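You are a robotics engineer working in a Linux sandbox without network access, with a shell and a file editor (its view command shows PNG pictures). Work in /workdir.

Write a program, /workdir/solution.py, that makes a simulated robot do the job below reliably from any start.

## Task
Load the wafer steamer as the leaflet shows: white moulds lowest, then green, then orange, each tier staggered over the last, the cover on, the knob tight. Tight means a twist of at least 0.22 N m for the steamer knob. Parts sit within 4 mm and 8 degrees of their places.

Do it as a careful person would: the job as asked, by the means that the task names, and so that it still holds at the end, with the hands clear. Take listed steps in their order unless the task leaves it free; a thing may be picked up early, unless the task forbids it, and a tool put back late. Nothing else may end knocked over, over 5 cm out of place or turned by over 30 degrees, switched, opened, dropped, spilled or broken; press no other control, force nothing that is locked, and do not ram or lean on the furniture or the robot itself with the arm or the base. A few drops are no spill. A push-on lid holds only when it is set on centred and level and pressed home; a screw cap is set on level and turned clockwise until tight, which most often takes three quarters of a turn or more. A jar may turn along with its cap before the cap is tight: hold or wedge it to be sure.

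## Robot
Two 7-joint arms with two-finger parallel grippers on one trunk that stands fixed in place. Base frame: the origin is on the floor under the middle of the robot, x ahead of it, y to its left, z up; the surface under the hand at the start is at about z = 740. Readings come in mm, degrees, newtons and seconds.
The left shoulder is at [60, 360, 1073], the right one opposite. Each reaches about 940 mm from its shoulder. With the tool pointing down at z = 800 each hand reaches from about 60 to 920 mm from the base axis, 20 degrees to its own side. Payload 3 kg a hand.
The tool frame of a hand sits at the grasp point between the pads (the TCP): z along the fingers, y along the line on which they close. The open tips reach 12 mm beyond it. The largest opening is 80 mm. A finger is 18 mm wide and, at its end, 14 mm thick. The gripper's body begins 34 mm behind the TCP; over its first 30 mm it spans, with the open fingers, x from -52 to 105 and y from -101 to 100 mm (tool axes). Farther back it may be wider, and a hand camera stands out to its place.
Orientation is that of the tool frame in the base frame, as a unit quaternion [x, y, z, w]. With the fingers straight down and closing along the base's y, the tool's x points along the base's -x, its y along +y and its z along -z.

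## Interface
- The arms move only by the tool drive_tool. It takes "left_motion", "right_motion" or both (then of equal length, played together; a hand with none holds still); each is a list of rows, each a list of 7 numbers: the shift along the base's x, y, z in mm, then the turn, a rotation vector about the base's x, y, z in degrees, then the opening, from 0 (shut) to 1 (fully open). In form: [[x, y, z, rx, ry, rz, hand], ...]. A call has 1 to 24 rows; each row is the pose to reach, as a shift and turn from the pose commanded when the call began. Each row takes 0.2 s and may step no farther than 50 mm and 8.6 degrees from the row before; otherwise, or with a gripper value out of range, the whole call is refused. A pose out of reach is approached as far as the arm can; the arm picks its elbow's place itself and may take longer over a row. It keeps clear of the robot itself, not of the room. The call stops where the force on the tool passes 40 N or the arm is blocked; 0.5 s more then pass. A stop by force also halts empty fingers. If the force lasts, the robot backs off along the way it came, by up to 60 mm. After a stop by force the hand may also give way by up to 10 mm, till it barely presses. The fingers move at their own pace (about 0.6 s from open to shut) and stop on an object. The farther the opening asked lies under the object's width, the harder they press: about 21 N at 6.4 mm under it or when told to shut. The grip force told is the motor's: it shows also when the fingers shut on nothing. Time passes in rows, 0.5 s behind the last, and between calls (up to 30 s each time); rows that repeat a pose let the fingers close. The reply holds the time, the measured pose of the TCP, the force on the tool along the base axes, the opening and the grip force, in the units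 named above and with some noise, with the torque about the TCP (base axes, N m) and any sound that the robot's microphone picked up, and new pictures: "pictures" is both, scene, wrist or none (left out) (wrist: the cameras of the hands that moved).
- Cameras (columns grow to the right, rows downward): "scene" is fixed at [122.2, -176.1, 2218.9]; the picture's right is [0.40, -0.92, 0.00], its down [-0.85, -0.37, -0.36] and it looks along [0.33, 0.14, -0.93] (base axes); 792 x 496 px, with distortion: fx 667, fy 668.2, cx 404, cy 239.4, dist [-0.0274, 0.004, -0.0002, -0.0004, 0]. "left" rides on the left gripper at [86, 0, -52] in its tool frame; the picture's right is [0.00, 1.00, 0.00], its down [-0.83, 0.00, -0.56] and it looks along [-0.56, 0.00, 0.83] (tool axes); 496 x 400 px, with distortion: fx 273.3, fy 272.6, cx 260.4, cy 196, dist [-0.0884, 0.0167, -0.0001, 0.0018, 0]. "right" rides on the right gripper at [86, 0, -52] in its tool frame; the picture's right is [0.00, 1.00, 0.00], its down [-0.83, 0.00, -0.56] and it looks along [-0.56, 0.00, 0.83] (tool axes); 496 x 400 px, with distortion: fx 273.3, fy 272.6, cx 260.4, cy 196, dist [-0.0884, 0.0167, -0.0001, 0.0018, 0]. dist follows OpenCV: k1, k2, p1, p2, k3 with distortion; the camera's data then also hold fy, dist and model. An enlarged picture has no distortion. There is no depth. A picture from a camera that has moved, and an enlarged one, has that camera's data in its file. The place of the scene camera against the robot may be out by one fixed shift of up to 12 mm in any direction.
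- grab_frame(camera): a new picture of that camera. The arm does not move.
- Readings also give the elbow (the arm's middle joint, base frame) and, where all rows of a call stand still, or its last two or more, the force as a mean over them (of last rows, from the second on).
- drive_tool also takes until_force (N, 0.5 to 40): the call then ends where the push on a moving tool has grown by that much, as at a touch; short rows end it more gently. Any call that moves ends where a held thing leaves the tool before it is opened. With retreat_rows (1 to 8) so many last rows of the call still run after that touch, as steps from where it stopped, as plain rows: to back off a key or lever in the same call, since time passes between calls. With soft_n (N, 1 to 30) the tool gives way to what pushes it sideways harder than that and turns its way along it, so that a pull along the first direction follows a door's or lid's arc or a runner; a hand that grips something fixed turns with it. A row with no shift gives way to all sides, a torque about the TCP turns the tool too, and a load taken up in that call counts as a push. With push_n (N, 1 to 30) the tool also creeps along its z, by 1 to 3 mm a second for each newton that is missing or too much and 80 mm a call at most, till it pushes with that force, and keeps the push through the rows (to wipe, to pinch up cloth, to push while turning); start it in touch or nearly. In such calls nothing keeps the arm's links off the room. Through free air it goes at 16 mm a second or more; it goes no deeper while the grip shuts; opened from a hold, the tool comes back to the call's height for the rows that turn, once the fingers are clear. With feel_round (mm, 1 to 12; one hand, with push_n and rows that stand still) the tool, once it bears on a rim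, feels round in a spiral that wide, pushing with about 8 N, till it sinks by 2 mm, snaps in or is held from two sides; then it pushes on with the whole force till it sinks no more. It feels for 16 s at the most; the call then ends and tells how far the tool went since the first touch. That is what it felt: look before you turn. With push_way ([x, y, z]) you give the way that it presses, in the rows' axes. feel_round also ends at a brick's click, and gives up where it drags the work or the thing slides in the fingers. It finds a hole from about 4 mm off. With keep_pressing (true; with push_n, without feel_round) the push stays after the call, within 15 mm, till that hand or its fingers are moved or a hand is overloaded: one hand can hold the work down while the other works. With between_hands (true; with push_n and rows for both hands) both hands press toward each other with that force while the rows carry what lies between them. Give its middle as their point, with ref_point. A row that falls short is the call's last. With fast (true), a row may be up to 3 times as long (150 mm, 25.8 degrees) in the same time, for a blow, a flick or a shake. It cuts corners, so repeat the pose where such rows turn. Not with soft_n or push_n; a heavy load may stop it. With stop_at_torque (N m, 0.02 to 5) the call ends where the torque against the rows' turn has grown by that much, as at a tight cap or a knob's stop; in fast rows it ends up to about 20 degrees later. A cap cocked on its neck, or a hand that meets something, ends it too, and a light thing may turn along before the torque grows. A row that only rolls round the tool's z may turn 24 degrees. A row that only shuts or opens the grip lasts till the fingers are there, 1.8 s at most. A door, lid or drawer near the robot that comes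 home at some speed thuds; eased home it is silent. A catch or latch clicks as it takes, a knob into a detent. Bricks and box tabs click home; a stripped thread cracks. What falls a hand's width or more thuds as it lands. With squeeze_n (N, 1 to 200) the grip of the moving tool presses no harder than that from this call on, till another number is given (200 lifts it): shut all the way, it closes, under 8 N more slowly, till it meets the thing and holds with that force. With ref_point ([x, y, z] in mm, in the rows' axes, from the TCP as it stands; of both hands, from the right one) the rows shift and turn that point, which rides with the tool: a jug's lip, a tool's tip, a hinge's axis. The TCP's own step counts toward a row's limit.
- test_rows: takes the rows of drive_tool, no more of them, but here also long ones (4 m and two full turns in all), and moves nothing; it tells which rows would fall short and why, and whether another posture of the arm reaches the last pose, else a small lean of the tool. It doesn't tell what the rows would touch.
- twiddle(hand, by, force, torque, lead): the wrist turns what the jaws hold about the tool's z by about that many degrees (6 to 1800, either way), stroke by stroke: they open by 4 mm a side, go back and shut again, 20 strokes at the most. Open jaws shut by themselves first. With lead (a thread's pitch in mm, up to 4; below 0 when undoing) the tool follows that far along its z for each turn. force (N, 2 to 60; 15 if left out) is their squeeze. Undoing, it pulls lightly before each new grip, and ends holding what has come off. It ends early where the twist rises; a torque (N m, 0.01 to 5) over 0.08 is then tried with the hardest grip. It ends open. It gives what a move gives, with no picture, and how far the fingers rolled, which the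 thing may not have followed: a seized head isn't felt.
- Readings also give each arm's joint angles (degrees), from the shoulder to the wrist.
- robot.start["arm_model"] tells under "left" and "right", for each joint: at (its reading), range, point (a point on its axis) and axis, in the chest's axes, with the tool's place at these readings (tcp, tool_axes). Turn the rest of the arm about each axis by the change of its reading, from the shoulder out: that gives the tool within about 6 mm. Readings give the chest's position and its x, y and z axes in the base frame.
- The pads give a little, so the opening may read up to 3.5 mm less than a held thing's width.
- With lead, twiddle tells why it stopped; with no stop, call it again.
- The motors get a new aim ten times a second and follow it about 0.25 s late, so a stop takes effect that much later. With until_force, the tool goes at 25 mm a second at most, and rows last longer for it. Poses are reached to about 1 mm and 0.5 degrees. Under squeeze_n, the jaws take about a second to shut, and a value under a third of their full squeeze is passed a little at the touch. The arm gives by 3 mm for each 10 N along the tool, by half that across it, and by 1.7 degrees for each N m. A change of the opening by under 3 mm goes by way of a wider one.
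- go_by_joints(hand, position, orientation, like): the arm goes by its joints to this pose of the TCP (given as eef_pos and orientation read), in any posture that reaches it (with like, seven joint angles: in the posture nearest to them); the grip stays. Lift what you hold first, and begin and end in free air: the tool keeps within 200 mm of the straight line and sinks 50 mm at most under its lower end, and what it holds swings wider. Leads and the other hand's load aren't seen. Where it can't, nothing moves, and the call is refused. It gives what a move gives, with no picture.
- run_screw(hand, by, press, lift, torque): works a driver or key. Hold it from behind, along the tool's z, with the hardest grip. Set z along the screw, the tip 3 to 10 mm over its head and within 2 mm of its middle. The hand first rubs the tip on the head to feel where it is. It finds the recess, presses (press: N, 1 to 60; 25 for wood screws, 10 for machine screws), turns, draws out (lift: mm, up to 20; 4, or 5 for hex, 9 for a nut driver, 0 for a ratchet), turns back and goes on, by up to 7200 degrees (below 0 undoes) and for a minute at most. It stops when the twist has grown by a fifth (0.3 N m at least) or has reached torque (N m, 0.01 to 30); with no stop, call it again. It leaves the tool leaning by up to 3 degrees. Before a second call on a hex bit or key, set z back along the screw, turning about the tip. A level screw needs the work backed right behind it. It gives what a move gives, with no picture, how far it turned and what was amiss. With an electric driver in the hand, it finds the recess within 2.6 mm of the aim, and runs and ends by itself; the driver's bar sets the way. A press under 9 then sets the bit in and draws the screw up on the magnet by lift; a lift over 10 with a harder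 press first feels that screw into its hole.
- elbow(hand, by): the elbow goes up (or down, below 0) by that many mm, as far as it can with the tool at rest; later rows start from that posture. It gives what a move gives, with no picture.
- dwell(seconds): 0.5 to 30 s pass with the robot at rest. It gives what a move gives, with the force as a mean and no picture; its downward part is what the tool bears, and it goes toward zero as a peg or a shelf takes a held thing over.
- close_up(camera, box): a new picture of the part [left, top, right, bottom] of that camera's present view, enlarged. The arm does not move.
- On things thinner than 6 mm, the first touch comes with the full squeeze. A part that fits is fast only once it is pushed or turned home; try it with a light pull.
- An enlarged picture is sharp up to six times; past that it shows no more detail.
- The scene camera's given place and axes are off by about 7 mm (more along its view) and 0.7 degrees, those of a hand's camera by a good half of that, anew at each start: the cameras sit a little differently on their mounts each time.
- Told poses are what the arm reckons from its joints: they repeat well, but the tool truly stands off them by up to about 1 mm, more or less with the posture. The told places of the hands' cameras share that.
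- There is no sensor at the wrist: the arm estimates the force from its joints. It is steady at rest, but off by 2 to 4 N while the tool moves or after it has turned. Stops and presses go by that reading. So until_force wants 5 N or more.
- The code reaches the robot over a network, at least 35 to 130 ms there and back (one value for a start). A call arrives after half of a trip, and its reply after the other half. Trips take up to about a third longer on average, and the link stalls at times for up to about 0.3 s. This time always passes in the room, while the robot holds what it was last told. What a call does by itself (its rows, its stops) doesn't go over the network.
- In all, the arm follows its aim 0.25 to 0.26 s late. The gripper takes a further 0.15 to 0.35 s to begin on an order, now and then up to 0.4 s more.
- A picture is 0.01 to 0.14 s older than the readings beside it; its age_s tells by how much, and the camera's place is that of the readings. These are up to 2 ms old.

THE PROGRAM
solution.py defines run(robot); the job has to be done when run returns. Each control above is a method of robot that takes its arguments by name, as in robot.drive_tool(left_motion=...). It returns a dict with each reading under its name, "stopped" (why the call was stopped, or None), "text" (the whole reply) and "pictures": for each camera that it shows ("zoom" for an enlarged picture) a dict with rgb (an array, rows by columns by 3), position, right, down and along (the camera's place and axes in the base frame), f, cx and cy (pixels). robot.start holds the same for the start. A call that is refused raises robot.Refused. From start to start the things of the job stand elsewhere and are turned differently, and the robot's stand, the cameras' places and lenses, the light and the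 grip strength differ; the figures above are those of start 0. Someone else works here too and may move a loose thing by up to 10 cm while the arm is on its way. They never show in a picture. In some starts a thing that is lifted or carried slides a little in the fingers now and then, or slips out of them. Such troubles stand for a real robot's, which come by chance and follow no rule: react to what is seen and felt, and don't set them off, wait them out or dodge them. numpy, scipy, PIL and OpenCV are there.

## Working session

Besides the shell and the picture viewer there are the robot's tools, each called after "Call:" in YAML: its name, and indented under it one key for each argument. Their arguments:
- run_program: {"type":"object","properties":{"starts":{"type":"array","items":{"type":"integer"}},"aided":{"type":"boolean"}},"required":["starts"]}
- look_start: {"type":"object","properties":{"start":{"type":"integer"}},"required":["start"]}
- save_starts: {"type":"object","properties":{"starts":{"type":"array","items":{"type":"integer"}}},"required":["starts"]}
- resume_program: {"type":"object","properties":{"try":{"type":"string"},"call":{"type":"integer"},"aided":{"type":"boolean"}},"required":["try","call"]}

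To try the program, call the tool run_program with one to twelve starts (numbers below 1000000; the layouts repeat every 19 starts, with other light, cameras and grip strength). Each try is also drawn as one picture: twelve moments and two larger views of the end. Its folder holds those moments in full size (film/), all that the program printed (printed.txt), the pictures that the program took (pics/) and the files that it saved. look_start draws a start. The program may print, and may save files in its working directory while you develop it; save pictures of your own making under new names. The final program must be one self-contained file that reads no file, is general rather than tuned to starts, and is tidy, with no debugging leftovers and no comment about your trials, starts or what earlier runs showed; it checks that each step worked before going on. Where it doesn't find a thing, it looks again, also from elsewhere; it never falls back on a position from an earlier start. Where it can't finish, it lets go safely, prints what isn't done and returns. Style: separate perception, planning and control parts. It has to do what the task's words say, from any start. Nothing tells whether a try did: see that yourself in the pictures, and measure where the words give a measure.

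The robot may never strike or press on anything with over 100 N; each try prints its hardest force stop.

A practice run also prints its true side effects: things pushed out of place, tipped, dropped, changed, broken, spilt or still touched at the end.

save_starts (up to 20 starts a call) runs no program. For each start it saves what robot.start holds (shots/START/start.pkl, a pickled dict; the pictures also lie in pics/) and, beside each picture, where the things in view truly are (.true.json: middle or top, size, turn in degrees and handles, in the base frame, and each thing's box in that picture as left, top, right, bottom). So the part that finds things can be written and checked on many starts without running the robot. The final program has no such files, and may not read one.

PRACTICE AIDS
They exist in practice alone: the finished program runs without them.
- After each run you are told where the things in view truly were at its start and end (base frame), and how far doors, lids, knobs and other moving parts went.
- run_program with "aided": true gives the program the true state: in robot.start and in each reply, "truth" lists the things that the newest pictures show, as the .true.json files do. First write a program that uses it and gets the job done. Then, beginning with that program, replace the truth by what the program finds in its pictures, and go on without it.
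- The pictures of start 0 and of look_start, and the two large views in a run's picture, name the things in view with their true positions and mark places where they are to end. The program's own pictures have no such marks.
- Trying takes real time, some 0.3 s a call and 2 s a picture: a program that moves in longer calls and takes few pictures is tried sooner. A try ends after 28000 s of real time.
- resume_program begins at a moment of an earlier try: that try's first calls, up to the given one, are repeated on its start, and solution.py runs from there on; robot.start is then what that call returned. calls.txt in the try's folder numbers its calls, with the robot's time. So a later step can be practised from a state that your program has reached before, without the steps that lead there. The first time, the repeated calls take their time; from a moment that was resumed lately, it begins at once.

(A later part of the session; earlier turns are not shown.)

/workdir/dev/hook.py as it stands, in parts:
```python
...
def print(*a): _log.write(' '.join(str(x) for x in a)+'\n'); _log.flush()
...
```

```bash
cd /workdir && sed -n 1,360p src/3_control.py
```

```text
# =====================================================================================
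# Control
# =====================================================================================

TRIES = 6
WRIST_EASE = np.array([-160.0, 70.0])       # the last joint's range, less room for a stroke
UPRIGHT_POSTURE = [-10.0, -5.0, 0.0, 130.0, 0.0, 55.0, -10.0]
LIFT = 45.0             # clears every loose part


class Setback(Exception):
    """A step did not work out; it may be tried again."""


def require(condition, trouble):
    if not condition:
        raise Setback(trouble)


class Arm:
    """One arm with its gripper and its camera."""

    def __init__(self, robot, side):
        self.robot, self.side = robot, side
        self.outward = 1.0 if side == "left" else -1.0
        self.reply = robot.start
        self.kinematics = Kinematics(robot.start["arm_model"][side], robot.start["chest position"],
                                     robot.start["chest axes"])
        self.aim = ToolPose(self.reading("eef_pos"))     # the pose last commanded
        self.aim_rotation = self.rotation
        self.opening = FULL_OPENING
        self.load = None
        self.last_loaded_at = None
        self.picture = None                              # the last full one
        self.mounting_error = np.zeros(6)
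        self.table_z = NOMINAL_TABLE_Z

    def call(self, control, **arguments):
        try:
            return getattr(self.robot, control)(**arguments)
        except self.robot.Refused as refusal:
            raise Setback(f"{control} was refused: {refusal}") from refusal

    def reading(self, name):
        return np.array(self.reply[f"{self.side}_{name}"], float)

    @property
    def rotation(self):
        return Rotation.from_quat(self.reading("orientation")).as_matrix()

    @property
    def pose(self):
        rotation = self.rotation
        yaw = self.aim.yaw + wrap(bearing(rotation[:, 1]) - 90 - self.aim.yaw)
        return ToolPose(self.reading("eef_pos"), yaw, float(np.degrees(np.arctan2(rotation[2, 0], -rotation[2, 2]))))

    @property
    def elbow_swing(self):
        """The roll of the upper arm; it creeps up over many moves."""
        return abs(self.reading("joint angles")[2])

    @property
    def wrist_yaw(self):
        """The last joint's share in the tool's yaw."""
        return self.outward * self.reading("joint angles")[-1]

    @property
    def held_pose(self):
        return self.pose.position + self.rotation @ self.load.offset, self.rotation @ self.load.rotation

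    def hold(self, part, position, rotation):
        """Note where the held part is, given its pose in the base frame."""
        self.load = Load(part, (position - self.pose.position) @ self.rotation, self.rotation.T @ rotation)

    def check_load(self):
        if not self.load:
            return
        self.last_loaded_at = self.pose.position
        if self.reading("width") < self.load.kind.grip_width - 8 or "left the tool" in (self.reply["stopped"] or ""):
            name, self.load = self.load.kind.name, None
            raise Setback(f"the {name} left the fingers")

    # ----- moving -----

    def drive(self, poses, **options):
        """One call through these poses; returns why it was stopped, or None."""
        rows = [np.concatenate([pose.position - self.aim.position,
                                Rotation.from_matrix(pose.rotation @ self.aim_rotation.T).as_rotvec(degrees=True),
                                [self.opening / FULL_OPENING]]).tolist() for pose in poses]
        self.reply = self.call("drive_tool", **{f"{self.side}_motion": rows}, **options)
        if self.reply["stopped"] or np.linalg.norm(self.reading("eef_pos") - poses[-1].position) > 6:
            self.aim = between(self.aim, poses[-1], 0.5)
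            self.adopt_pose()
            return self.reply["stopped"] or "out of reach"
        self.aim, self.aim_rotation = poses[-1], poses[-1].rotation
        return None

    def adopt_pose(self, share=1.0):
        """Draw the record of the commanded pose toward the measured one."""
        turn = Rotation.from_matrix(self.rotation @ self.aim_rotation.T).as_rotvec()
        self.aim = between(self.aim, self.pose, share)
        self.aim_rotation = Rotation.from_rotvec(share * turn).as_matrix() @ self.aim_rotation

    def stand(self, rows=1, **options):
        still = [[0.0] * 6 + [self.opening / FULL_OPENING]] * rows
        self.reply = self.call("drive_tool", **{f"{self.side}_motion": still}, **options)

    def set_opening(self, opening):
        if opening != self.opening:
            self.opening = opening
            self.stand()

    def move(self, *corners, step=40.0):
        """Move through free air."""
        poses = pace([self.aim, *corners], min(step, 28.0) if self.load else step)
        for first in range(0, len(poses), 24):
            stopped = self.drive(poses[first:first + 24])
            self.check_load()
            require(not stopped, f"the {self.side} arm was held up: {stopped}")
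        self.adopt_pose(0.15)

    def rise_to(self, height):
        """Move straight up until the tool is this high over the table."""
        rise = self.table_z + height - self.aim.position[2]
        if rise > 0:
            self.move(self.aim.raised(rise), step=20)

    def right_elbow(self):
        """Take up the same pose with the elbow upright."""
        self.reply = self.call("go_by_joints", hand=self.side, position=self.aim.position.tolist(),
                               orientation=Rotation.from_matrix(self.aim.rotation).as_quat().tolist(),
                               like=UPRIGHT_POSTURE)
        self.adopt_pose()

    def feel_to(self, pose):
        """Move slowly until the pose or a light touch; returns how far above the pose the tool ends."""
        start, way = self.aim, pose.position - self.aim.position
        count = int(np.clip(np.linalg.norm(way) / 4, 2, 24))
        if self.drive([between(start, pose, (k + 1) / count) for k in range(count)], until_force=8.0):
            self.check_load()
            self.aim = between(start, pose, (self.pose.position - start.position) @ way / max(way @ way, 1.0))
            self.aim_rotation = self.aim.rotation
        self.check_load()
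        return self.pose.position[2] - pose.position[2]

    def feel_round(self):
        """Let a held part that bears on the rod's tip find it with its bore."""
        self.stand(2, push_n=8.0, feel_round=4.0, push_way=[0, 0, -1])
        self.adopt_pose()
        self.check_load()

    def twiddle(self, by):
        """Spin the knob clockwise down its thread, by this many degrees or until it meets the cover."""
        before, self.load = self.wrist_yaw, None
        self.reply = self.call("twiddle", hand=self.side, by=by, torque=0.2, lead=THREAD_PITCH)
        self.aim = replace(self.aim, yaw=self.aim.yaw + self.wrist_yaw - before)
        self.adopt_pose()
        self.opening = KNOB.opening

    def wring(self):
        """Turn the knob on by a little, pressing the steamer down so that it stays; returns the twist."""
        self.set_opening(0.0)
        start, pressed = self.aim, self.aim.raised(-4)
        self.drive([between(start, pressed, share) for share in (0.4, 0.7, 1.0, 1.0)]
                   + [replace(pressed, yaw=pressed.yaw - turn) for turn in (3, 6, 9, 12)])
        strained = self.reading("wrist_torque")[2]
        self.set_opening(KNOB.opening)
        twist = strained - self.reading("wrist_torque")[2]
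        self.move(replace(start, yaw=self.aim.yaw))
        return twist

    # ----- looking -----

    def camera_box(self, points):
        """The part of the camera's picture that holds these points, with some room around them."""
        along = self.rotation @ CAMERA_AXIS
        right = self.rotation[:, 1]
        picture = dict(self.picture, position=self.pose.position + self.rotation @ CAMERA_MOUNT,
                       right=right, down=np.cross(along, right), along=along)
        pixels = View(picture, self.mounting_error).project(points)
        size = np.array(self.picture["rgb"].shape[1::-1])
        half = np.clip(((np.ptp(pixels, axis=0) + 24) / size).max(), 1 / 6, 1) * size / 2
        middle = np.clip((pixels.min(axis=0) + pixels.max(axis=0)) / 2, half, size - half)
        return [int(v) for v in (*(middle - half), *(middle + half))]

    def look(self, at=None):
        """A new view; enlarged around the points `at` if these are given."""
        if at is None:
            self.stand(pictures="wrist")
            picture = self.picture = self.reply["pictures"][self.side]
        else:
            self.stand()
            picture = self.call("close_up", camera=self.side, box=self.camera_box(at))["pictures"]["zoom"]
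        self.check_load()
        view = View(picture, self.mounting_error)
        if self.load and at is not None:        # a small part's rim shows between the fingers
            return view
        margin = 1.0 if self.mounting_error.any() else 4.0
        return view.behind(hand_solids(self.pose.position, self.rotation, float(self.reading("width")), margin))

    def look_at(self, kind, position):
        """A view of a part close by, enlarged if it is small."""
        return self.look(position + cylinder(kind.radius + 4, -4, kind.height + 4) if kind.radius < 30 else None)

    def look_in_hand(self):
        """Measure anew how the held part sits between the pads."""
        view = self.look_at(self.load.kind, self.held_pose[0])
        match = fit_close(view, self.load.kind, *self.held_pose)
        require(match.convincing, f"the held {self.load.kind.name} is not seen well")
        self.hold(self.load.part, match.position, match.rotation)
        return view


class Job:
    """The steps of the leaflet."""

    def __init__(self, robot):
        self.world = World()
        self.arms = [Arm(robot, "left"), Arm(robot, "right")]
        self.busy_arm = self.carrier = self.arms[0]
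        self.taken = None       # the part that the carrier picked up, until it is seen to have arrived

    @property
    def steamer(self):
        return self.world.steamer

    # ----- getting about -----

    def by_nearness(self, point):
        return sorted(self.arms, key=lambda arm: level_distance(arm.kinematics.shoulder, point))

    def busy_first(self):
        return sorted(self.arms, key=lambda arm: arm is not self.busy_arm)

    def follow_route(self, arm, pose):
        arm.move(*plan_route(arm.kinematics, arm.pose, pose, self.world.obstacles(), arm.load))

    def park(self, arm):
        rest = ToolPose(np.array([540.0, 470.0 * arm.outward, self.world.table_z + 310]))
        if np.linalg.norm(arm.pose.position - rest.position) > 10 or abs(arm.pose.yaw) > 5:
            self.follow_route(arm, rest)
            if arm.elbow_swing > 25:
                arm.right_elbow()

    def travel(self, arm, pose):
        for other in self.arms:
            if other is not arm:
                self.park(other)
        self.busy_arm = arm
        if not arm.load:
            arm.opening = FULL_OPENING
            if arm.elbow_swing > 60:
                self.park(arm)
        self.follow_route(arm, pose)

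    # ----- looking at the table -----

    def sweep(self, arm, shift=0.0):
        """Views of the arm's half of the table."""
        views = []
        for x, y, height in ((400, 470, 310), (620, 440, 290), (620, 110, 290), (420, 110, 310)):
            station = np.array([x + shift, (y - shift) * arm.outward, self.world.table_z + height])
            self.travel(arm, ToolPose(station, shift * arm.outward))
            views.append(arm.look())
            self.world.note_parts(views[-1], arm.table_z)
        return views

    def calibrate(self, arm, views):
        """Look at the nearest parts from all round to learn how the camera sits on the hand."""
        easy = arm.kinematics.easy_spot
        marks = [p.position for p in self.world.parts if p.kind in (LEAF, MOULD)] or [easy]
        nearest = min(marks, key=lambda p: level_distance(p, easy))
        spot = at_height(easy + np.clip(nearest - easy, -200, [130, 200, 0]), self.world.table_z)
        for yaw, tilt in ((60, 0), (60, 36), (-50, 0), (-130, 40), (-150, 0)):
            yaw *= arm.outward
            pose = ToolPose(spot - 35 * heading(yaw) * (tilt == 0) + 190 * UP, yaw, tilt)
            if arm.kinematics.reaches(pose):
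                self.travel(arm, pose)
                views.append(arm.look())
        result = calibrate(views, arm.table_z)
        require(result, f"the {arm.side} camera sees too few parts")
        arm.mounting_error, arm.table_z = result

    def survey(self):
        seen = []
        for arm in self.arms[::-1]:
            views = self.sweep(arm)
            self.calibrate(arm, views)
            seen += [(view, arm.table_z) for view in views]
        self.world.table_z = np.mean([arm.table_z for arm in self.arms])
        self.world.parts = []
        for view, table_z in seen:
            self.world.note_parts(view, table_z)
        self.world.note_table([view for view, _ in seen])
        self.world.steamer = Steamer(self.find(FOOT)[0].position)

    def find(self, kind, colour=None):
        """The loose parts of this sort; if the map has none, the table is searched from ever other places."""
        for shift, arm in itertools.product((0.0, 40.0), self.busy_first()):
            if not self.world.loose(kind, colour):
                self.sweep(arm, shift)
        require(self.world.loose(kind, colour), f"no {colour or 'loose'} {kind.name} is to be seen")
        return self.world.loose(kind, colour)

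    # ----- looking at the steamer -----

    def locate_steamer(self, arm, view):
        """Fit the steamer's topmost wide part in a view; returns whether it was found."""
        steamer = self.steamer
        outline, height, yaw = steamer.top_outline()
        origin = steamer.origin(arm.table_z, height)
        past_moulds = view.behind(steamer.solids_above(arm.table_z, origin[2] + PLATE_TOP))
        outermost = outline[level_distance(outline, (0, 0)) > FOOT.disc[0] - 0.5]
        steamer.in_doubt = True
        for sight, edges, reach, turn, least in ((past_moulds, outline, 8, 8, 0.65), (view, outermost, 8, 8, 0.55),
                                                 (view, outline, 8, 8, 0.5), (view, outline, 110, 30, 0.7)):
            match = fit_level(sight, edges, origin, yaw or 0.0, reach, 0 if yaw is None else turn)
            if match.convincing and match.support > least:
                steamer.in_doubt = level_distance(match.position, origin) > 8
                steamer.centre = match.position
                if yaw is not None:
                    steamer.leaf_yaws[-1] = match.yaw
                return True
        return False

    def sight_steamer(self, arm, near_yaw):
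        """Bring the camera straight over the rod, wherever the steamer stands by now."""
        steamer = self.steamer
        for _ in range(4):
            top = steamer.origin(arm.table_z, ROD_TOP + 25 * steamer.knob_on)
            pose = plan_view(arm.kinematics, self.world, top, 130.0, (44.0, 34.0, 20.0), near_yaw)
            require(pose, "the camera cannot be brought over the rod")
            self.travel(arm, pose.raised(steamer.top_outline()[1]))
            view = arm.look()
            require(self.locate_steamer(arm, view), "the steamer is not seen")
            if not steamer.in_doubt:
                return arm.move(pose.shifted(at_height(steamer.centre - view.position, 0)))
        raise Setback("the steamer does not stay in its place")

    def settle_doubt(self):
        if self.steamer and self.steamer.in_doubt:
            arm = self.by_nearness(self.steamer.centre)[0]
            with contextlib.suppress(Setback):      # a fallen part may hide it
                self.sight_steamer(arm, arm.aim.yaw)

    def look_down_rod(self, arm, near_yaw):
        """Measure the rod's place and the turn of its hexagon."""
        steamer = self.steamer
        self.sight_steamer(arm, near_yaw)
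        if steamer.covered:
            outline, turn = circle(TIP_RADIUS, ROD_TOP), 0
        elif len(steamer.leaf_yaws) == len(TIER_COLOURS):
            outline, turn = hexagon(BORE_RADIUS, COLLAR_TOP + len(TIER_COLOURS) * TIER_HEIGHT, hole=True), 30
        else:
            outline, turn = hexagon(HEX_RADIUS, HEX_TOP), 30
        origin = steamer.origin(arm.table_z)
        view = arm.look(origin + circle(8, outline[0, 2])[:, :3])
        match = fit_rod(view, outline, origin, turn)
        require(match.convincing, "the rod is not seen well")
        steamer.centre = match.position
```

```bash
cd /workdir && sed -n 361,720p src/3_control.py
```

```text
        if turn:
            known = steamer.leaf_yaws[-1] - 60.0 * (len(steamer.leaf_yaws) - 1) if steamer.leaf_yaws else 0.0
            steamer.hex_yaw = known + wrap(match.yaw - known, 60.0)

    # ----- handling -----

    def choose(self, kind, colour, goal, goal_yaw=None, arms=None):
        """An arm and its way to bring a part to the goal. If need be, the part is first moved into its reach."""
        arms = arms or self.arms
        for _ in range(2):
            parts = sorted(self.find(kind, colour), key=lambda part: level_distance(part.position, goal))
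            options = [(arm, plan) for arm in arms for part in parts
                       if (plan := plan_transfer(arm.kinematics, self.world, part, goal, goal_yaw))]
            if options:
                return max(options, key=lambda o: o[1].score + 0.7 * (o[0] is self.busy_arm)
                           - level_distance(o[1].part.position, goal) / 1500)
            self.move_on_table((giver, plan_relay(giver.kinematics, taker.kinematics, self.world, part, goal))
                               for part, giver, taker in itertools.product(parts, self.arms, arms))
        raise Setback(f"the {kind.name} cannot be brought to its place")

    def move_on_table(self, options):
        """Carry out the first of these (arm, transfer or None) that there is."""
        arm, plan = next((option for option in options if option[1]), (None, None))
        require(plan, "a part or its place is out of reach")
        self.pick(arm, plan.part, plan.pick)
        self.set_down(arm, plan.goal, plan.place.yaw)

    def pick(self, arm, part, pose):
        """Lift a part with about this grip; returns a view of it in the hand."""
        kind, planned, world = part.kind, replace(part), self.world
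        self.travel(arm, pose.raised(70))
        view = arm.look()
        if not part.perched:
            world.note_parts(view, arm.table_z)
            require(part in world.parts, f"the {kind.name} is no longer where it was")
            part.position = at_height(part.position, arm.table_z)
        match = fit_standing(view, kind, part.position, part.rotation)
        if not match.convincing:
            world.forget(part)
            raise Setback(f"the {kind.name} is not seen where it was")
        turn = wrap(match.yaw - planned.yaw, kind.symmetry) if kind.symmetry else 0.0
        pose = replace(pose.shifted(match.position - planned.position), yaw=pose.yaw + turn)
        require(level_distance(match.position, planned.position) < 15 and abs(turn) < 12
                and clearance(pose, kind.opening, world.obstacles(part)) > 1.5,
                f"things round the {kind.name} are not as they were")
        arm.opening = kind.opening
        arm.move(pose.raised(32))
        require(arm.feel_to(pose) < 2, f"the fingers met something above the {kind.name}")
        arm.set_opening(0.0)
        if abs(arm.reading("width") - kind.grip_width) > 5:
            arm.set_opening(kind.opening)
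            raise Setback(f"the fingers missed the {kind.name}")
        world.forget(part)
        self.taken, self.carrier = part, arm
        arm.hold(part, match.position, match.rotation)
        arm.move(pose.raised(LIFT), step=15)
        return arm.look_in_hand()

    def release(self, arm, height):
        """Let go and rise to this height over the table."""
        kind, arm.load = arm.load.kind, None
        arm.set_opening(kind.opening)
        arm.rise_to(height)

    def set_down(self, arm, spot, tool_yaw):
        """Stand the held part on the table."""
        spot = at_height(spot, arm.table_z)
        self.travel(arm, arm.load.pose_for(spot + LIFT * UP, tool_yaw))
        arm.feel_to(arm.load.pose_for(spot - 3 * UP, tool_yaw))
        self.world.parts.append(Part(arm.load.kind, spot, bearing(arm.held_pose[1][:, 0]), arm.load.part.tints))
        self.taken = None
        self.release(arm, 90.0)

    def put_aside(self, arm):
        plan = plan_put_aside(arm.kinematics, self.world, arm.load, arm.aim)
        require(plan, f"there is no room to put the {arm.load.kind.name} down")
        self.set_down(arm, *plan)

    def look_down_on(self, spot, at=None):
        """An arm and its two views of a spot, from a little apart; enlarged around the points `at`, if given."""
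        for arm in self.busy_first():
            aside = 45 * heading(bearing(spot - arm.kinematics.shoulder) + 90)
            poses = [plan_view(arm.kinematics, self.world, at_height(target, arm.table_z), 270.0,
                               (26.0, 20.0, 34.0, 10.0), arm.aim.yaw) for target in (spot - aside, spot + aside)]
            if all(poses):
                views = []
                for pose in sorted(poses, key=lambda p: level_distance(p.position, arm.aim.position)):
                    self.travel(arm, pose)
                    views.append(arm.look(at))
                return arm, views
        raise Setback("no camera can be brought over the spot")

    def identify_fallen(self, lost, sightings):
        """Take a closer look at what may be the lost part; returns it if it lies on something, else None."""
        sightings = [s for s in sightings if s.colour == lost.colour and not self.world.explains(s, 11.0)]
        for _ in range(5):
            if not sightings:
                break
            rough = sightings[0]
            sightings = [s for s in sightings if level_distance(s.top, rough.top) > 10]
            arm, views = self.look_down_on(rough.top, np.vstack(rough.solids))
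            match = fit_perched(views, rough)
            fallen = replace(perched_part(lost.kind, match), tints=lost.tints)
            if (match.support > 0.65 and not self.world.explains(fallen, 6.0)
                    and (match.lean > 5 or match.position[2] > arm.table_z + 2)):
                return fallen
        return None

    def retrieve(self, place=None, yaw=None):
        """See that a part that was lost on its way stands on the table.

        Returns True if it is at its place instead, which is reckoned from the foot.
        """
        part, world = self.taken, self.world
        if part is None:
            return False
        count, stop = len(world.loose(part.kind, part.colour)), self.carrier.last_loaded_at
        way_back = (part.position - stop) * min(1.0, 60.0 / (level_distance(part.position, stop) + 1.0))
        for spot in (stop + way_back, self.steamer.centre, part.position):
            arm, views = self.look_down_on(spot)
            if level_distance(spot, self.steamer.centre) < 150:
                self.locate_steamer(arm, views[0])
                self.settle_doubt()
            if fallen := self.identify_fallen(part, find_perched(views, part.kind, world.supports(spot), arm.table_z)):
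                if place is not None and fallen.is_at(self.steamer.origin(self.busy_arm.table_z) + place, yaw):
                    return True
                self.rescue(fallen)
                break
            for view in views:
                world.note_parts(view, arm.table_z)
            if len(world.loose(part.kind, part.colour)) > count:
                break
        self.taken = None
        return False

    def rescue(self, part):
        for arm in self.busy_first():
            if pose := plan_rescue(arm.kinematics, self.world, part):
                self.pick(arm, part, pose)
                return self.put_aside(arm)
        raise Setback(f"the fallen {part.kind.name} cannot be gripped")

    def fetch_for_rod(self, kind, height, tier=None):
        """Hold a part just over the rod, a leaf turned as its tier needs; returns the arm."""
        steamer = self.steamer
        arm, plan = self.choose(kind, None, steamer.origin(self.world.table_z, height))
        self.look_down_rod(arm, plan.place.yaw)
        yaw = steamer.leaf_yaw(tier) if kind is LEAF else None
        arm, plan = self.choose(kind, None, steamer.origin(self.world.table_z, height), yaw, [arm])
        self.pick(arm, plan.part, plan.pick)
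        self.travel(arm, arm.load.pose_for(steamer.origin(arm.table_z, ROD_TOP + 20), plan.place.yaw, yaw))
        arm.look_in_hand()
        arm.move(arm.load.pose_for(steamer.origin(arm.table_z, ROD_TOP + 5), plan.place.yaw, yaw))
        return arm

    def slide_down(self, arm, height, slack):
        """Lower the held part along the rod until it rests with its underside within `slack` of this height."""
        kind, yaw = arm.load.kind, arm.aim.yaw
        for twist in (0, 4, -4, 8, -8, 0):
            arm.feel_to(arm.aim.raised(arm.table_z + height - 5.5 - arm.held_pose[0][2]))
            reached = arm.held_pose[0][2] - arm.table_z
            require(reached > height - 4, f"nothing bears the {kind.name}")
            if reached < height + slack:
                return
            if kind is LEAF and reached < ROD_TOP - 8:
                arm.drive([replace(arm.aim.raised(3), yaw=yaw), replace(arm.aim.raised(3), yaw=yaw + twist)])
            else:
                arm.feel_round()
        raise Setback(f"the {kind.name} does not go down the rod")

    # ----- the steps -----

    def make_room(self):
        """Move aside what the steamer would hem in, and draw the foot nearer if it is too far to load."""
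        world, kinematics = self.world, [arm.kinematics for arm in self.arms]
        self.retrieve()
        nearest = self.by_nearness(self.steamer.centre)[0]
        self.look_down_rod(nearest, -100 * nearest.outward)
        site = plan_site(kinematics, world)
        for part in parts_in_the_way(kinematics, world, site):
            near = (part.position + nearest.kinematics.easy_spot) / 2
            self.move_on_table((arm, plan_transfer(arm.kinematics, world, part, spot))
                               for spot in spare_spots(world.with_steamer(Steamer(site)), part.kind.radius, near)
                               for arm in self.by_nearness(part.position))
        if level_distance(site, self.steamer.centre) > 1:
            self.slide_foot(nearest, site)

    def slide_foot(self, arm, site):
        foot = Part(FOOT, self.steamer.origin(arm.table_z), self.steamer.hex_yaw)
        pose = best_pose(grip_options(arm.kinematics, self.world, FOOT, foot.position, pick_yaws(arm.kinematics, foot),
                                      GRIP_TILTS[FOOT], self.world.obstacles(steamer_from=np.inf)))
        require(pose, "the foot is out of reach")
        self.travel(arm, pose.raised(ROD_TOP + 35 - FOOT.grip_height))
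        arm.opening = FOOT.opening
        require(arm.feel_to(pose) < 3, "the fingers met something beside the rod")
        arm.set_opening(0.0)
        arm.move(pose.shifted(at_height(site - foot.position, 0)), step=5)
        self.steamer.centre = site
        arm.set_opening(FOOT.opening)
        arm.rise_to(ROD_TOP + 35)
        self.look_down_rod(arm, pose.yaw)

    def add_leaf(self, tier):
        steamer, height = self.steamer, COLLAR_TOP + tier * TIER_HEIGHT
        if not self.retrieve(height * UP, steamer.leaf_yaw(tier)):
            arm = self.fetch_for_rod(LEAF, height, tier)
            self.slide_down(arm, height, 3.0)
            self.release(arm, ROD_TOP + 35)
            self.check_placed(arm, LEAF, steamer.origin(arm.table_z, height), steamer.leaf_yaw(tier))
        steamer.leaf_yaws.append(steamer.leaf_yaw(tier))

    def add_mould(self, tier, seat):
        steamer, colour = self.steamer, TIER_COLOURS[tier]
        if not self.retrieve(steamer.seat(0.0, tier, seat) - steamer.origin(0.0)):
            arm, plan = self.choose(MOULD, colour, steamer.seat(self.world.table_z, tier, seat))
            view = self.pick(arm, plan.part, plan.pick)
            plan.part.tints.append(mould_tint(view, arm.held_pose[0]))
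            require(plan.part.colour == colour, f"the mould is not {colour}")
            self.travel(arm, arm.load.pose_for(plan.goal + 100 * UP, plan.place.yaw))
            require(self.locate_steamer(arm, arm.look().behind(Part(MOULD, arm.held_pose[0]).solids)),
                    "the seat is not seen")
            goal = steamer.seat(arm.table_z, tier, seat)
            require(level_distance(goal, plan.goal) < 12, "the seat has moved")
            arm.look_in_hand()
            pose = arm.load.pose_for(goal, plan.place.yaw)
            arm.move(pose.raised(95))
            require(arm.feel_to(pose.raised(-1)) < 5, "the mould met something above its seat")
            self.release(arm, ROD_TOP + 35)
            self.check_placed(arm, MOULD, goal)
        steamer.filled.add((tier, seat))

    def add_cover(self):
        if not self.retrieve(COVER_SEAT * UP):
            arm = self.fetch_for_rod(COVER, COVER_SEAT)
            self.slide_down(arm, COVER_SEAT, 3.0)
            self.release(arm, ROD_TOP + 45)
            self.check_placed(arm, COVER, self.steamer.origin(arm.table_z, COVER_SEAT))
        self.steamer.covered = True

    def check_placed(self, arm, kind, goal, yaw=0.0):
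        view = arm.look_at(kind, goal)
        if kind is MOULD:
            shift, share = filling_shift(view.behind(self.steamer.solids_above(arm.table_z, goal[2] + 15)), goal)
            placed = shift < 3.5 and share > 0.6
        else:
            match = fit_standing(view, kind, goal, about_z(yaw))
            placed = match.convincing and level_distance(match.position, goal) < 4 and abs(wrap(match.yaw - yaw)) < 8
        require(placed, f"the {kind.name} is not seen in its place")

    def add_knob(self):
        if not self.retrieve(KNOB_START * UP):
            arm = self.fetch_for_rod(KNOB, KNOB_START)
            self.slide_down(arm, KNOB_START, 1.5)
            arm.twiddle(360.0)
            self.centre_on_knob(arm)
        self.steamer.knob_on = True

    def centre_on_knob(self, arm):
        """Bring the open fingers round the knob, each pad across two lobes; returns its gap to the cover."""
        expected = self.steamer.origin(arm.table_z, (KNOB_SEAT + KNOB_START) / 2)
        if np.linalg.norm(arm.pose.position - expected) > 30:
            self.sight_steamer(arm, arm.aim.yaw)
            expected = at_height(self.steamer.centre, expected[2])
            pose = best_pose(grip_options(arm.kinematics, self.world, KNOB, expected, tool_yaws(arm.kinematics),
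                                          GRIP_TILTS[KNOB], self.world.obstacles(steamer_from=np.inf)))
            require(pose, "the knob is out of reach")
            self.travel(arm, pose.raised(30))
        match = fit_knob(arm.look_at(KNOB, expected), expected)
        require(match.support > 0.6, "the knob is not seen on the rod")
        self.steamer.centre = match.position
        yaw = arm.aim.yaw + np.clip(arm.wrist_yaw, *sorted(arm.outward * WRIST_EASE)) - arm.wrist_yaw
        arm.opening = KNOB.opening
        arm.move(grip_pose(KNOB, match.position, yaw + wrap(match.yaw - yaw, KNOB.symmetry), 0.0))
        return match.position[2] - arm.table_z - KNOB_SEAT

    def tighten_knob(self):
        """Spin the knob down, then wring it until the twists read clearly over what is asked."""
        arm, loose, surplus = self.busy_arm, False, 0.0
        for _ in range(16):
            gap = self.centre_on_knob(arm)
            if loose or gap > 1.2:
                arm.twiddle(float(np.clip(360 * gap / THREAD_PITCH + 150, 180, 1080)))
                loose = False
                continue
            twist = arm.wring()
            loose = twist < TIGHT_TWIST / 2
            surplus = max(0.0, surplus + twist - TIGHT_TWIST)
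            if surplus > TIGHT_TWIST:
                return arm.rise_to(ROD_TOP + 70)
        raise Setback("the knob does not get tight")

    def steps(self):
        steps = [("survey", self.survey, ()), ("making room", self.make_room, ())]
        for tier, colour in enumerate(TIER_COLOURS):
            steps.append((f"leaf {tier + 1}", self.add_leaf, (tier,)))
            steps += [(f"{colour} mould {seat + 1}", self.add_mould, (tier, seat)) for seat in range(len(LOBES))]
        return steps + [("cover", self.add_cover, ()), ("knob", self.add_knob, ()),
                        ("tightening", self.tighten_knob, ())]

    def recover(self):
        """Get clear and put down what is held."""
        arm = self.busy_arm
        if not arm.load and not arm.opening:
            arm.set_opening(FULL_OPENING / 2)
        arm.rise_to(ROD_TOP + 70)
        if not arm.kinematics.reaches(arm.aim):
            easy = ToolPose(at_height(arm.kinematics.easy_spot, arm.aim.position[2]), 0.0, arm.aim.tilt)
            arm.move(between(arm.aim, easy, 0.25))
        if arm.load:
            self.put_aside(arm)
        elif not self.taken:
            arm.opening = FULL_OPENING
            self.world.note_parts(arm.look(), arm.table_z)
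        self.settle_doubt()

    def attempt(self, name, action, arguments):
        """Try a step until it works; returns whether it did."""
        for count in range(TRIES):
            try:
                if count:
                    self.recover()
                action(*arguments)
                self.taken = None
                return True
            except Setback as setback:
                print(f"{name}: {setback}")
        return False

    def finish(self):
        """Leave with empty hands, clear of everything."""
        if self.busy_arm.load:
            self.recover()
        for arm in self.arms:
            arm.rise_to(ROD_TOP + 70)
            self.park(arm)


def run(robot):
    job = Job(robot)
    steps = job.steps()
    while steps and job.attempt(*steps[0]):
        steps.pop(0)
    job.attempt("clearing the hands", job.finish, ())
    if steps:
        print("Not done:", ", ".join(name for name, _, _ in steps))
    else:
        print("The steamer is loaded and its knob is tight.")
```

```bash
cd /workdir && cat dev/hook.py && ls runs/025_start25 && grep -n "missed" -B14 -A12 runs/025_start20/log.txt | cut -c1-220
```

```text
# ---------------- development wrapper ----------------
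import pickle, sys, traceback, time, os
_log=open('log.txt','w'); _n=[0]; _pic=[0]; _truth=[None]
def print(*a): _log.write(' '.join(str(x) for x in a)+'\n'); _log.flush()
np.set_printoptions(precision=2,suppress=True,linewidth=200)
class _Spy:
    def __init__(s,r): s.r=r; s.start=r.start; s.Refused=r.Refused
    def __getattr__(s,name):
        def f(**kw):
            _n[0]+=1
            r=getattr(s.r,name)(**kw)
            if r.get('pictures'):
                _pic[0]+=1; print(f'  #{_n[0]} picture {_pic[0]} {name}')
                if r.get('truth'): pickle.dump(r['truth'],open(f'fits/{_pic[0]:03d}.truth','wb'))
                return r
            side=kw.get('hand') or ('left' if 'left_motion' in kw else 'right')
            g=lambda k:r.get(side+'_'+k)
            o={k:v for k,v in kw.items() if 'motion' not in k}
            known=('time','left_','right_','chest','left joints','right joints')
            extra=[l for l in r['text'].split('\n') if not l.startswith(known)]
            print(f"  #{_n[0]} {r.get('time')} {side[0]} {g('eef_pos')} F{g('force')} Tz{(g('wrist_torque') or [0])[-1]} w{g('width')}/{g('gripper_force')} q{[round(x) for x in g('joint angles') or []]}".replace(', ',','),o or '',extra or '')
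            return r
        return f
def _draw(m,size=400,pad=1.2):
    px,n=m.trace(np.zeros((1,6)));px=px[0];seen=sample(m.view.clear,px)>.99
    q=px[seen] if seen.sum()>3 else px
    c=(q.min(0)+q.max(0))/2;h=(q.max(0)-q.min(0)).max()/2*pad;S=size/2/h
    M=np.array([[S,0,size/2-S*c[0]],[0,S,size/2-S*c[1]]])
    im=cv2.warpAffine(np.ascontiguousarray(m.view.rgb[...,::-1]).astype('u1'),M,(size,size),flags=cv2.INTER_CUBIC)
    for p,s in zip(px,seen): cv2.circle(im,tuple(np.clip(np.round(M@[*p,1]),-9999,9999).astype(int).tolist()),1,(255,0,255) if s else (0,0,0),-1)
    cv2.putText(im,f'{m.support:.2f} {m.visible:.2f}',(3,size-5),0,.5,(0,255,255));return im
os.makedirs('fits',exist_ok=True)
def _watch(name):
    f=globals()[name]
    def g(view,*a,**k):
        m=f(view,*a,**k); base=f'fits/{_pic[0]:03d}_{name[4:]}'
        while os.path.exists(base+'.pkl'): base+='+'
        pickle.dump((dict(view.picture,rgb=None),view.position,view.axes,np.packbits(view.clear>0),[getattr(x,'name',x) if isinstance(x,Kind) else x for x in a if not isinstance(x,Part)],_pic[0]),open(base+'.pkl','wb'))
        if isinstance(m,Match):
            cv2.imwrite(base+'.jpg',_draw(m)); print('  FIT',_pic[0],name,m.position,f'yaw {m.yaw:.1f} lean {np.degrees(m.rotation[:2,2])} sup {m.support:.2f} vis {m.visible:.2f}')
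        else: print('  FIT',_pic[0],name,m and (m.position,round(m.yaw,1)))
        return m
    globals()[name]=g
for _k in [k for k in globals() if k.startswith('fit_') and k!='fit_perched']: _watch(_k)
_fp=find_perched
def find_perched(views,kind,supports,z):
    t=time.process_time(); r=_fp(views,kind,supports,z); w=_job[0].world
    _P(open(f'fits/{_pic[0]:03d}_perched.pk','wb')).dump(([(dict(v.picture,rgb=np.asarray(v.picture['rgb'],'u1')),v.position,v.axes,np.packbits(v.clear>0)) for v in views],kind,supports,z,w))
    print('  PERCHED',_pic[0],kind.name,f'{time.process_time()-t:.0f}s',[(p.colour,p.position.round().tolist(),np.round(p.lean[:2]).tolist()) for p in r if not w.explains(p,11)][:3],'explained',sum(w.explains(p,11) for p in r))
    return r
_fq=fit_perched
def fit_perched(views,part):
    t=time.process_time(); m=_fq(views,part)
    _P(open(f'fits/{_pic[0]:03d}_fallen.pk','wb')).dump(([(dict(v.picture,rgb=np.asarray(v.picture['rgb'],'u1')),v.position,v.axes,np.packbits(v.clear>0)) for v in views],part,None,None,None))
    cv2.imwrite(f'fits/{_pic[0]:03d}_fallen.jpg',np.hstack([_draw(replace(m,view=v)) for v in views]))
    print('  FALLEN',_pic[0],f'{time.process_time()-t:.0f}s',part.position,'->',m.position,f'lean {m.lean:.1f} sup {m.support:.2f} vis {m.visible:.2f}'); return m
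_job=[None]
_fs=filling_shift
def filling_shift(view,position):
    r=_fs(view,position); print('  FIT',_pic[0],'filling',np.round(r,2)); return r
_wr=Arm.wring
def _w(s):
    t=_wr(s); print('  TWIST',round(t,2)); return t
Arm.wring=_w
_hold=Arm.hold
def _h(s,*a):
    _hold(s,*a); l=s.load; t=l.pose_for(np.zeros(3),0.).tilt
    print('  HOLD',l.kind.name,tool_rotation(0.,s.pose.tilt)@l.offset,f'tilt {t:.1f} (tool {s.pose.tilt:.1f}, yaw {s.pose.yaw:.0f}) roll {np.degrees(l.rotation[1,2]):.1f}')
Arm.hold=_h
class _P(pickle.Pickler):
    def persistent_id(s,o):
        if isinstance(o,Kind): return o.name.upper()
        if isinstance(o,_Spy): return '_robot'
        if isinstance(o,type) and globals().get(o.__name__) is o and o.__module__==__name__: return o.__name__
class _U(pickle.Unpickler):
    def persistent_load(s,i): return globals()[i]
def run(robot):
    global _robot
    _robot=_Spy(robot); first=0; t0=time.time()
    if RESUME: first,job=_U(open(RESUME,'rb')).load(); globals().get('patch',id)(job)
    else: job=Job(_robot)
    _job[0]=job; job.__dict__.setdefault('taken',None); job.__dict__.setdefault('carrier',job.busy_arm)
    try:
        for k,step in list(enumerate(job.steps()))[first:LAST]:
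            _P(open(f'state{k}.pkl','wb')).dump((k,job)); print('STEP',k,step[0],'after call',_n[0],'real',round(time.time()-t0),'cpu',round(time.process_time()))
            if not job.attempt(*step): sys.stdout.write('GAVE UP '+step[0]); print('GAVE UP'); break
            if k==0:
                for a in job.arms: print('  CAL',a.side,a.mounting_error,round(a.table_z,2))
                print('  MAP',[(p.kind.name if not p.tints else colour_name(p.tints),*p.position[:2].round().astype(int).tolist()) for p in job.world.parts],job.world.sides,job.world.backdrop.min(0,initial=9999),job.world.backdrop.max(0,initial=-9999))
                cv2.imwrite('table.png',job.world.table.astype('u1')*255)
        _P(open(f'state_end.pkl','wb')).dump((LAST if LAST<99 else len(job.steps()),job)); print('END after call',_n[0],'real',round(time.time()-t0))
        if 'extra' in globals(): extra(job,_robot)
        elif LAST==99: job.attempt('finish',job.finish,())
    except Exception: print('FAILED',traceback.format_exc()); sys.stdout.write(traceback.format_exc()[-600:])
calls.txt
film
film.png
fits
log.txt
pics
printed.txt
solution.py
state0.pkl
state1.pkl
state10.pkl
state11.pkl
state12.pkl
state13.pkl
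state14.pkl
state15.pkl
state16.pkl
state2.pkl
state3.pkl
state4.pkl
state5.pkl
state6.pkl
state7.pkl
state8.pkl
state9.pkl
state_end.pkl
table.png
122-  #93 208.4 l [635.9,-71.0,779.4] F[-1.4,1.2,3.2] Tz0.03 w68.4/0.0 q[29,60,13,69,-15,63,-6]  
123-  #94 210.8 l [635.7,-71.2,913.7] F[-1.7,1.7,-1.9] Tz-0.13 w68.4/0.0 q[28,48,14,70,-13,74,-7]  
124-  #95 211.5 l [635.7,-71.3,913.4] F[-1.2,2.1,-1.1] Tz-0.16 w68.4/0.1 q[28,48,14,70,-13,74,-7]  
125-  #96 picture 33 close_up
126-  FIT 33 filling [0.57 0.93]
127-STEP 4 white mould 2 after call 96 real 309 cpu 43
128-  #97 217.2 l [539.7,470.5,1049.9] F[-0.3,1.9,0.0] Tz-0.08 w68.4/0.0 q[-7,-8,-5,131,-1,57,-12]  
129-  #98 220.3 r [748.4,-453.5,830.7] F[-0.5,1.5,-0.8] Tz0.01 w79.7/0.1 q[-10,44,5,91,-18,48,-74]  
130-  #99 picture 34 drive_tool
131-  FIT 34 fit_standing [ 747.69 -452.27  740.48] yaw 0.0 lean [0. 0.] sup 1.00 vis 1.00
132-  #100 222.8 r [748.4,-451.9,793.0] F[1.1,1.5,0.1] Tz0.17 w67.7/0.0 q[-10,48,4,90,-19,45,-73]  
133-  #101 224.9 r [748.2,-452.1,761.3] F[-0.3,-0.3,0.8] Tz-0.13 w67.7/0.0 q[-9,51,4,88,-20,43,-72] {'until_force': 8.0} 
134-  #102 226.6 r [748.0,-452.2,761.2] F[0.6,-0.1,-0.9] Tz-0.11 w0.0/19.2 q[-9,51,4,88,-19,43,-72]  
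135-  #103 228.2 r [748.0,-452.2,761.2] F[0.6,-0.4,-0.6] Tz-0.12 w68.4/0.0 q[-9,51,4,88,-19,43,-72]  
136:white mould 2: the fingers missed the mould
137-  #104 231.2 r [747.2,-451.9,950.4] F[-1.4,-0.8,-3.2] Tz-0.2 w68.4/0.1 q[-11,33,7,89,-16,60,-77]  
138-  #105 picture 35 drive_tool
139-  #106 235.8 r [777.8,-530.0,831.4] F[-0.7,0.7,-1.1] Tz-0.04 w79.9/0.0 q[-15,51,4,77,-17,53,-82]  
140-  #107 picture 36 drive_tool
141-  FIT 36 fit_standing [ 776.98 -529.18  740.48] yaw 0.0 lean [0. 0.] sup 0.98 vis 1.00
142-  #108 238.2 r [777.4,-529.1,792.7] F[-0.7,-0.5,-0.4] Tz-0.19 w67.9/0.0 q[-14,55,4,76,-17,50,-81]  
143-  #109 240.2 r [777.4,-528.7,760.9] F[-0.2,-0.8,0.0] Tz-0.02 w67.9/0.1 q[-14,58,4,75,-18,48,-80] {'until_force': 8.0} 
144-  #110 241.7 r [777.4,-528.7,760.9] F[0.0,-0.6,-0.3] Tz-0.05 w51.4/24.1 q[-14,58,4,75,-18,48,-80]  
145-  HOLD mould [ -0.55   0.33 -20.42] tilt 9.9 (tool 9.9, yaw 80) roll 0.0
146-  #111 243.4 r [776.4,-529.2,806.1] F[0.1,-0.5,-2.2] Tz-0.14 w51.4/24.0 q[-15,53,4,77,-17,51,-81]  
147-  #112 244.2 r [776.5,-529.2,805.9] F[0.3,-0.7,-1.7] Tz-0.12 w51.4/24.1 q[-15,53,4,77,-17,51,-81]  
148-  #113 picture 37 close_up
```

```bash
cd /workdir && grep -h "filling" runs/025_*/log.txt | cut -c1-120 | head -70; grep -E "^STEP" runs/025_start25/log.txt | cut -c1-330
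```

```text
  FIT 36 filling [1.13 0.92]
  FIT 41 filling [0.89 0.95]
  FIT 46 filling [1.79 0.95]
  FIT 57 filling [0.   0.94]
  FIT 62 filling [0.57 0.94]
  FIT 67 filling [0.89 0.95]
  FIT 78 filling [0.8  0.91]
  FIT 83 filling [0.57 0.88]
  FIT 99 filling [0.89 0.88]
  FIT 33 filling [0.57 0.93]
  FIT 40 filling [0.89 0.96]
  FIT 45 filling [0.8  0.94]
  FIT 56 filling [0.4  0.94]
  FIT 61 filling [2.   0.94]
  FIT 66 filling [0.4  0.94]
  FIT 77 filling [0.4  0.88]
  FIT 82 filling [0.4  0.78]
  FIT 87 filling [0.   0.89]
  FIT 33 filling [0.8  0.94]
  FIT 38 filling [0.8  0.94]
  FIT 43 filling [0.89 0.96]
  FIT 54 filling [0.89 0.96]
  FIT 59 filling [0.57 0.94]
  FIT 64 filling [0.4  0.96]
  FIT 83 filling [0.4  0.93]
  FIT 101 filling [0.89 0.93]
  FIT 106 filling [0.89 0.89]
  FIT 39 filling [0.89 0.93]
  FIT 44 filling [0.8  0.96]
  FIT 49 filling [0.   0.92]
  FIT 60 filling [0.89 0.97]
  FIT 65 filling [1.2  0.92]
  FIT 70 filling [0.89 0.94]
  FIT 81 filling [0.   0.95]
  FIT 86 filling [1.26 0.92]
  FIT 94 filling [0.57 0.91]
  FIT 31 filling [0.89 0.93]
  FIT 36 filling [0.4  0.97]
  FIT 41 filling [0.4  0.93]
  FIT 52 filling [0.57 0.95]
  FIT 57 filling [0.4  0.93]
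  FIT 62 filling [0.89 0.92]
  FIT 73 filling [1.13 0.94]
  FIT 78 filling [0.   0.91]
  FIT 83 filling [0.4  0.92]
  FIT 31 filling [1.2  0.92]
  FIT 36 filling [1.26 0.95]
  FIT 41 filling [0.89 0.94]
  FIT 52 filling [0.4  0.94]
  FIT 57 filling [1.65 0.94]
  FIT 62 filling [1.26 0.94]
  FIT 73 filling [0.89 0.92]
  FIT 78 filling [1.13 0.87]
  FIT 83 filling [0.89 0.94]
STEP 0 survey after call 0 real 0 cpu 0
STEP 1 making room after call 38 real 157 cpu 30
STEP 2 leaf 1 after call 43 real 178 cpu 32
STEP 3 white mould 1 after call 62 real 222 cpu 36
STEP 4 white mould 2 after call 107 real 323 cpu 54
STEP 5 white mould 3 after call 126 real 368 cpu 56
STEP 6 leaf 2 after call 144 real 405 cpu 58
STEP 7 green mould 1 after call 164 real 460 cpu 64
STEP 8 green mould 2 after call 182 real 500 cpu 67
STEP 9 green mould 3 after call 202 real 544 cpu 69
STEP 10 leaf 3 after call 222 real 587 cpu 71
STEP 11 orange mould 1 after call 242 real 636 cpu 73
STEP 12 orange mould 2 after call 261 real 678 cpu 76
STEP 13 orange mould 3 after call 280 real 723 cpu 78
STEP 14 cover after call 312 real 798 cpu 84
STEP 15 knob after call 331 real 839 cpu 87
STEP 16 tightening after call 354 real 917 cpu 90
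```

```bash
cd /workdir && grep -E "fit_level|fit_rod|^STEP|^[a-z]" runs/025_start25/log.txt | cut -c1-130; cat dev/knobturn.py
```

```text
STEP 0 survey after call 0 real 0 cpu 0
STEP 1 making room after call 38 real 157 cpu 30
  FIT 19 fit_level [602.32  40.94 739.09] yaw 0.0 lean [0. 0.] sup 1.00 vis 1.00
  FIT 20 fit_rod [602.54  40.34 739.44] yaw -19.0 lean [0. 0.] sup 1.00 vis 1.00
STEP 2 leaf 1 after call 43 real 178 cpu 32
  FIT 21 fit_level [602.38  40.82 739.09] yaw 0.0 lean [0. 0.] sup 1.00 vis 1.00
  FIT 22 fit_rod [602.37  40.32 739.53] yaw -19.0 lean [0. 0.] sup 1.00 vis 1.00
STEP 3 white mould 1 after call 62 real 222 cpu 36
white mould 1: the mould left the fingers
  FIT 30 fit_level [602.61  40.71 757.09] yaw -23.4 lean [0. 0.] sup 0.87 vis 0.88
  FIT 37 fit_level [602.72  40.46 757.09] yaw -23.5 lean [0. 0.] sup 0.92 vis 0.88
STEP 4 white mould 2 after call 107 real 323 cpu 54
  FIT 42 fit_level [602.48  41.39 758.36] yaw -23.5 lean [0. 0.] sup 0.97 vis 0.82
STEP 5 white mould 3 after call 126 real 368 cpu 56
  FIT 47 fit_level [602.68  41.22 758.36] yaw -23.8 lean [0. 0.] sup 0.95 vis 0.65
STEP 6 leaf 2 after call 144 real 405 cpu 58
  FIT 50 fit_level [602.47  41.42 758.36] yaw -23.7 lean [0. 0.] sup 1.00 vis 0.12
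  FIT 50 fit_level [602.62  41.7  758.36] yaw -23.8 lean [0. 0.] sup 0.97 vis 1.00
  FIT 51 fit_rod [602.27  40.87 741.49] yaw -18.9 lean [0. 0.] sup 0.97 vis 1.00
STEP 7 green mould 1 after call 164 real 460 cpu 64
  FIT 58 fit_level [602.35  41.04 790.36] yaw 40.8 lean [0. 0.] sup 0.93 vis 0.91
STEP 8 green mould 2 after call 182 real 500 cpu 67
  FIT 63 fit_level [602.25  39.68 789.09] yaw 40.7 lean [0. 0.] sup 0.86 vis 0.88
STEP 9 green mould 3 after call 202 real 544 cpu 69
  FIT 68 fit_level [602.72  41.63 790.36] yaw 42.0 lean [0. 0.] sup 0.83 vis 0.49
STEP 10 leaf 3 after call 222 real 587 cpu 71
  FIT 71 fit_level [602.69  40.17 789.09] yaw 42.1 lean [0. 0.] sup 1.00 vis 0.15
  FIT 71 fit_level [602.66  40.37 789.09] yaw 42.1 lean [0. 0.] sup 1.00 vis 1.00
  FIT 72 fit_rod [602.45  40.91 739.37] yaw -19.1 lean [0. 0.] sup 0.94 vis 1.00
STEP 11 orange mould 1 after call 242 real 636 cpu 73
  FIT 79 fit_level [602.84  41.33 822.36] yaw 101.0 lean [0. 0.] sup 0.93 vis 0.61
STEP 12 orange mould 2 after call 261 real 678 cpu 76
  FIT 84 fit_level [602.62  40.22 821.09] yaw 100.4 lean [0. 0.] sup 0.97 vis 0.84
STEP 13 orange mould 3 after call 280 real 723 cpu 78
orange mould 3: the mould left the fingers
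  FIT 92 fit_level [602.85  40.82 822.36] yaw 100.5 lean [0. 0.] sup 0.97 vis 0.74
STEP 14 cover after call 312 real 798 cpu 84
  FIT 95 fit_level [603.3   41.19 822.36] yaw 100.7 lean [0. 0.] sup 1.00 vis 0.13
  FIT 95 fit_level [603.32  41.45 822.36] yaw 100.8 lean [0. 0.] sup 0.82 vis 1.00
  FIT 96 fit_rod [602.47  40.77 741.59] yaw -19.3 lean [0. 0.] sup 1.00 vis 1.00
STEP 15 knob after call 331 real 839 cpu 87
  FIT 101 fit_level [603.01  42.19 848.36] yaw 0.0 lean [0. 0.] sup 1.00 vis 1.00
  FIT 102 fit_rod [602.75  41.64 741.73] yaw 0.0 lean [0. 0.] sup 1.00 vis 1.00
STEP 16 tightening after call 354 real 917 cpu 90
import pickle,glob,sys
for r in sys.argv[1:]:
    print(r); out=[]
    for f in sorted(glob.glob(f'/workdir/runs/{r}/fits/*.truth')):
        t={x['name']:x for x in pickle.load(open(f,'rb'))}
        k=t.get('steamer knob')
        if k and 870<k['centre'][2]<889:
            g=lambda n:t[n]['yaw'] if n in t else None
            out.append(f"{f[-9:-6]} z{k['centre'][2]:.0f} knob {k['yaw']:.0f} foot {g('steamer foot')} cover {g('drip cover')} leaf {g('steamer leaf')} xy {k['centre'][:2]}"+str({a:b for a,b in k.items() if a not in('name','centre','size','yaw','foot_top_z')}))
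    print('\n'.join(out))
```

```bash
cd /workdir && cat > dev/track.py <<'EOF'
import sys,pickle,glob,os
import numpy as np
# track.py RUNDIR name-substring : print truth changes over pictures
d=sys.argv[1]; subs=sys.argv[2:]
last={}
for f in sorted(glob.glob(f'runs/{d}/fits/*.truth')):
    t=pickle.load(open(f,'rb'))
    if isinstance(t,dict):
        items=[x for v in t.values() for x in (v if isinstance(v,list) else v.get('things',[]))]
    else: items=t
    for x in items:
        n=x.get('name')
        if any(s in n for s in subs):
            p=x.get('middle') or x.get('top'); y=x.get('turn')
            v=np.array(list(p)+[y if y is not None else 0],float)
            if n not in last or np.abs(v-last[n]).max()>0.9:
                print(os.path.basename(f)[:3],n,v.round(1).tolist()); last[n]=v
EOF
python3 - <<'EOF'
import pickle
t=pickle.load(open('/workdir/runs/025_start25/fits/030.truth','rb'))
print(type(t)); print(str(t)[:900])
EOF
```

```text
<class 'list'>
[{'name': 'steamer foot', 'centre': [602.0, 40.0, 810.0], 'size': [136.0, 136.0, 140.0], 'yaw': -109.0, 'tilt': 0, 'foot_top_z': [740.0, 880.0]}, {'name': 'steamer leaf', 'centre': [453.0, 256.0, 756.0], 'size': [153.0, 141.0, 32.0], 'yaw': -136.0, 'tilt': 0, 'foot_top_z': [740.0, 772.0]}, {'name': 'white sago mould', 'centre': [446.0, -127.0, 749.0], 'size': [53.0, 53.0, 18.0], 'yaw': 106.0, 'tilt': 0, 'foot_top_z': [740.0, 758.0]}, {'name': 'white sago mould', 'centre': [630.0, -303.0, 749.0], 'size': [53.0, 53.0, 18.0], 'yaw': 30.0, 'tilt': 0, 'foot_top_z': [740.0, 758.0]}, {'name': 'white sago mould', 'centre': [581.0, -54.0, 749.0], 'size': [53.0, 53.0, 18.0], 'yaw': -169.0, 'tilt': 0, 'foot_top_z': [740.0, 758.0]}, {'name': 'steamer leaf', 'centre': [592.0, 33.0, 774.0], 'size': [153.0, 141.0, 32.0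], 'yaw': -54.0, 'tilt': 0, 'foot_top_z': [758.0, 790.0]}, {'name': 'green sago mould
```

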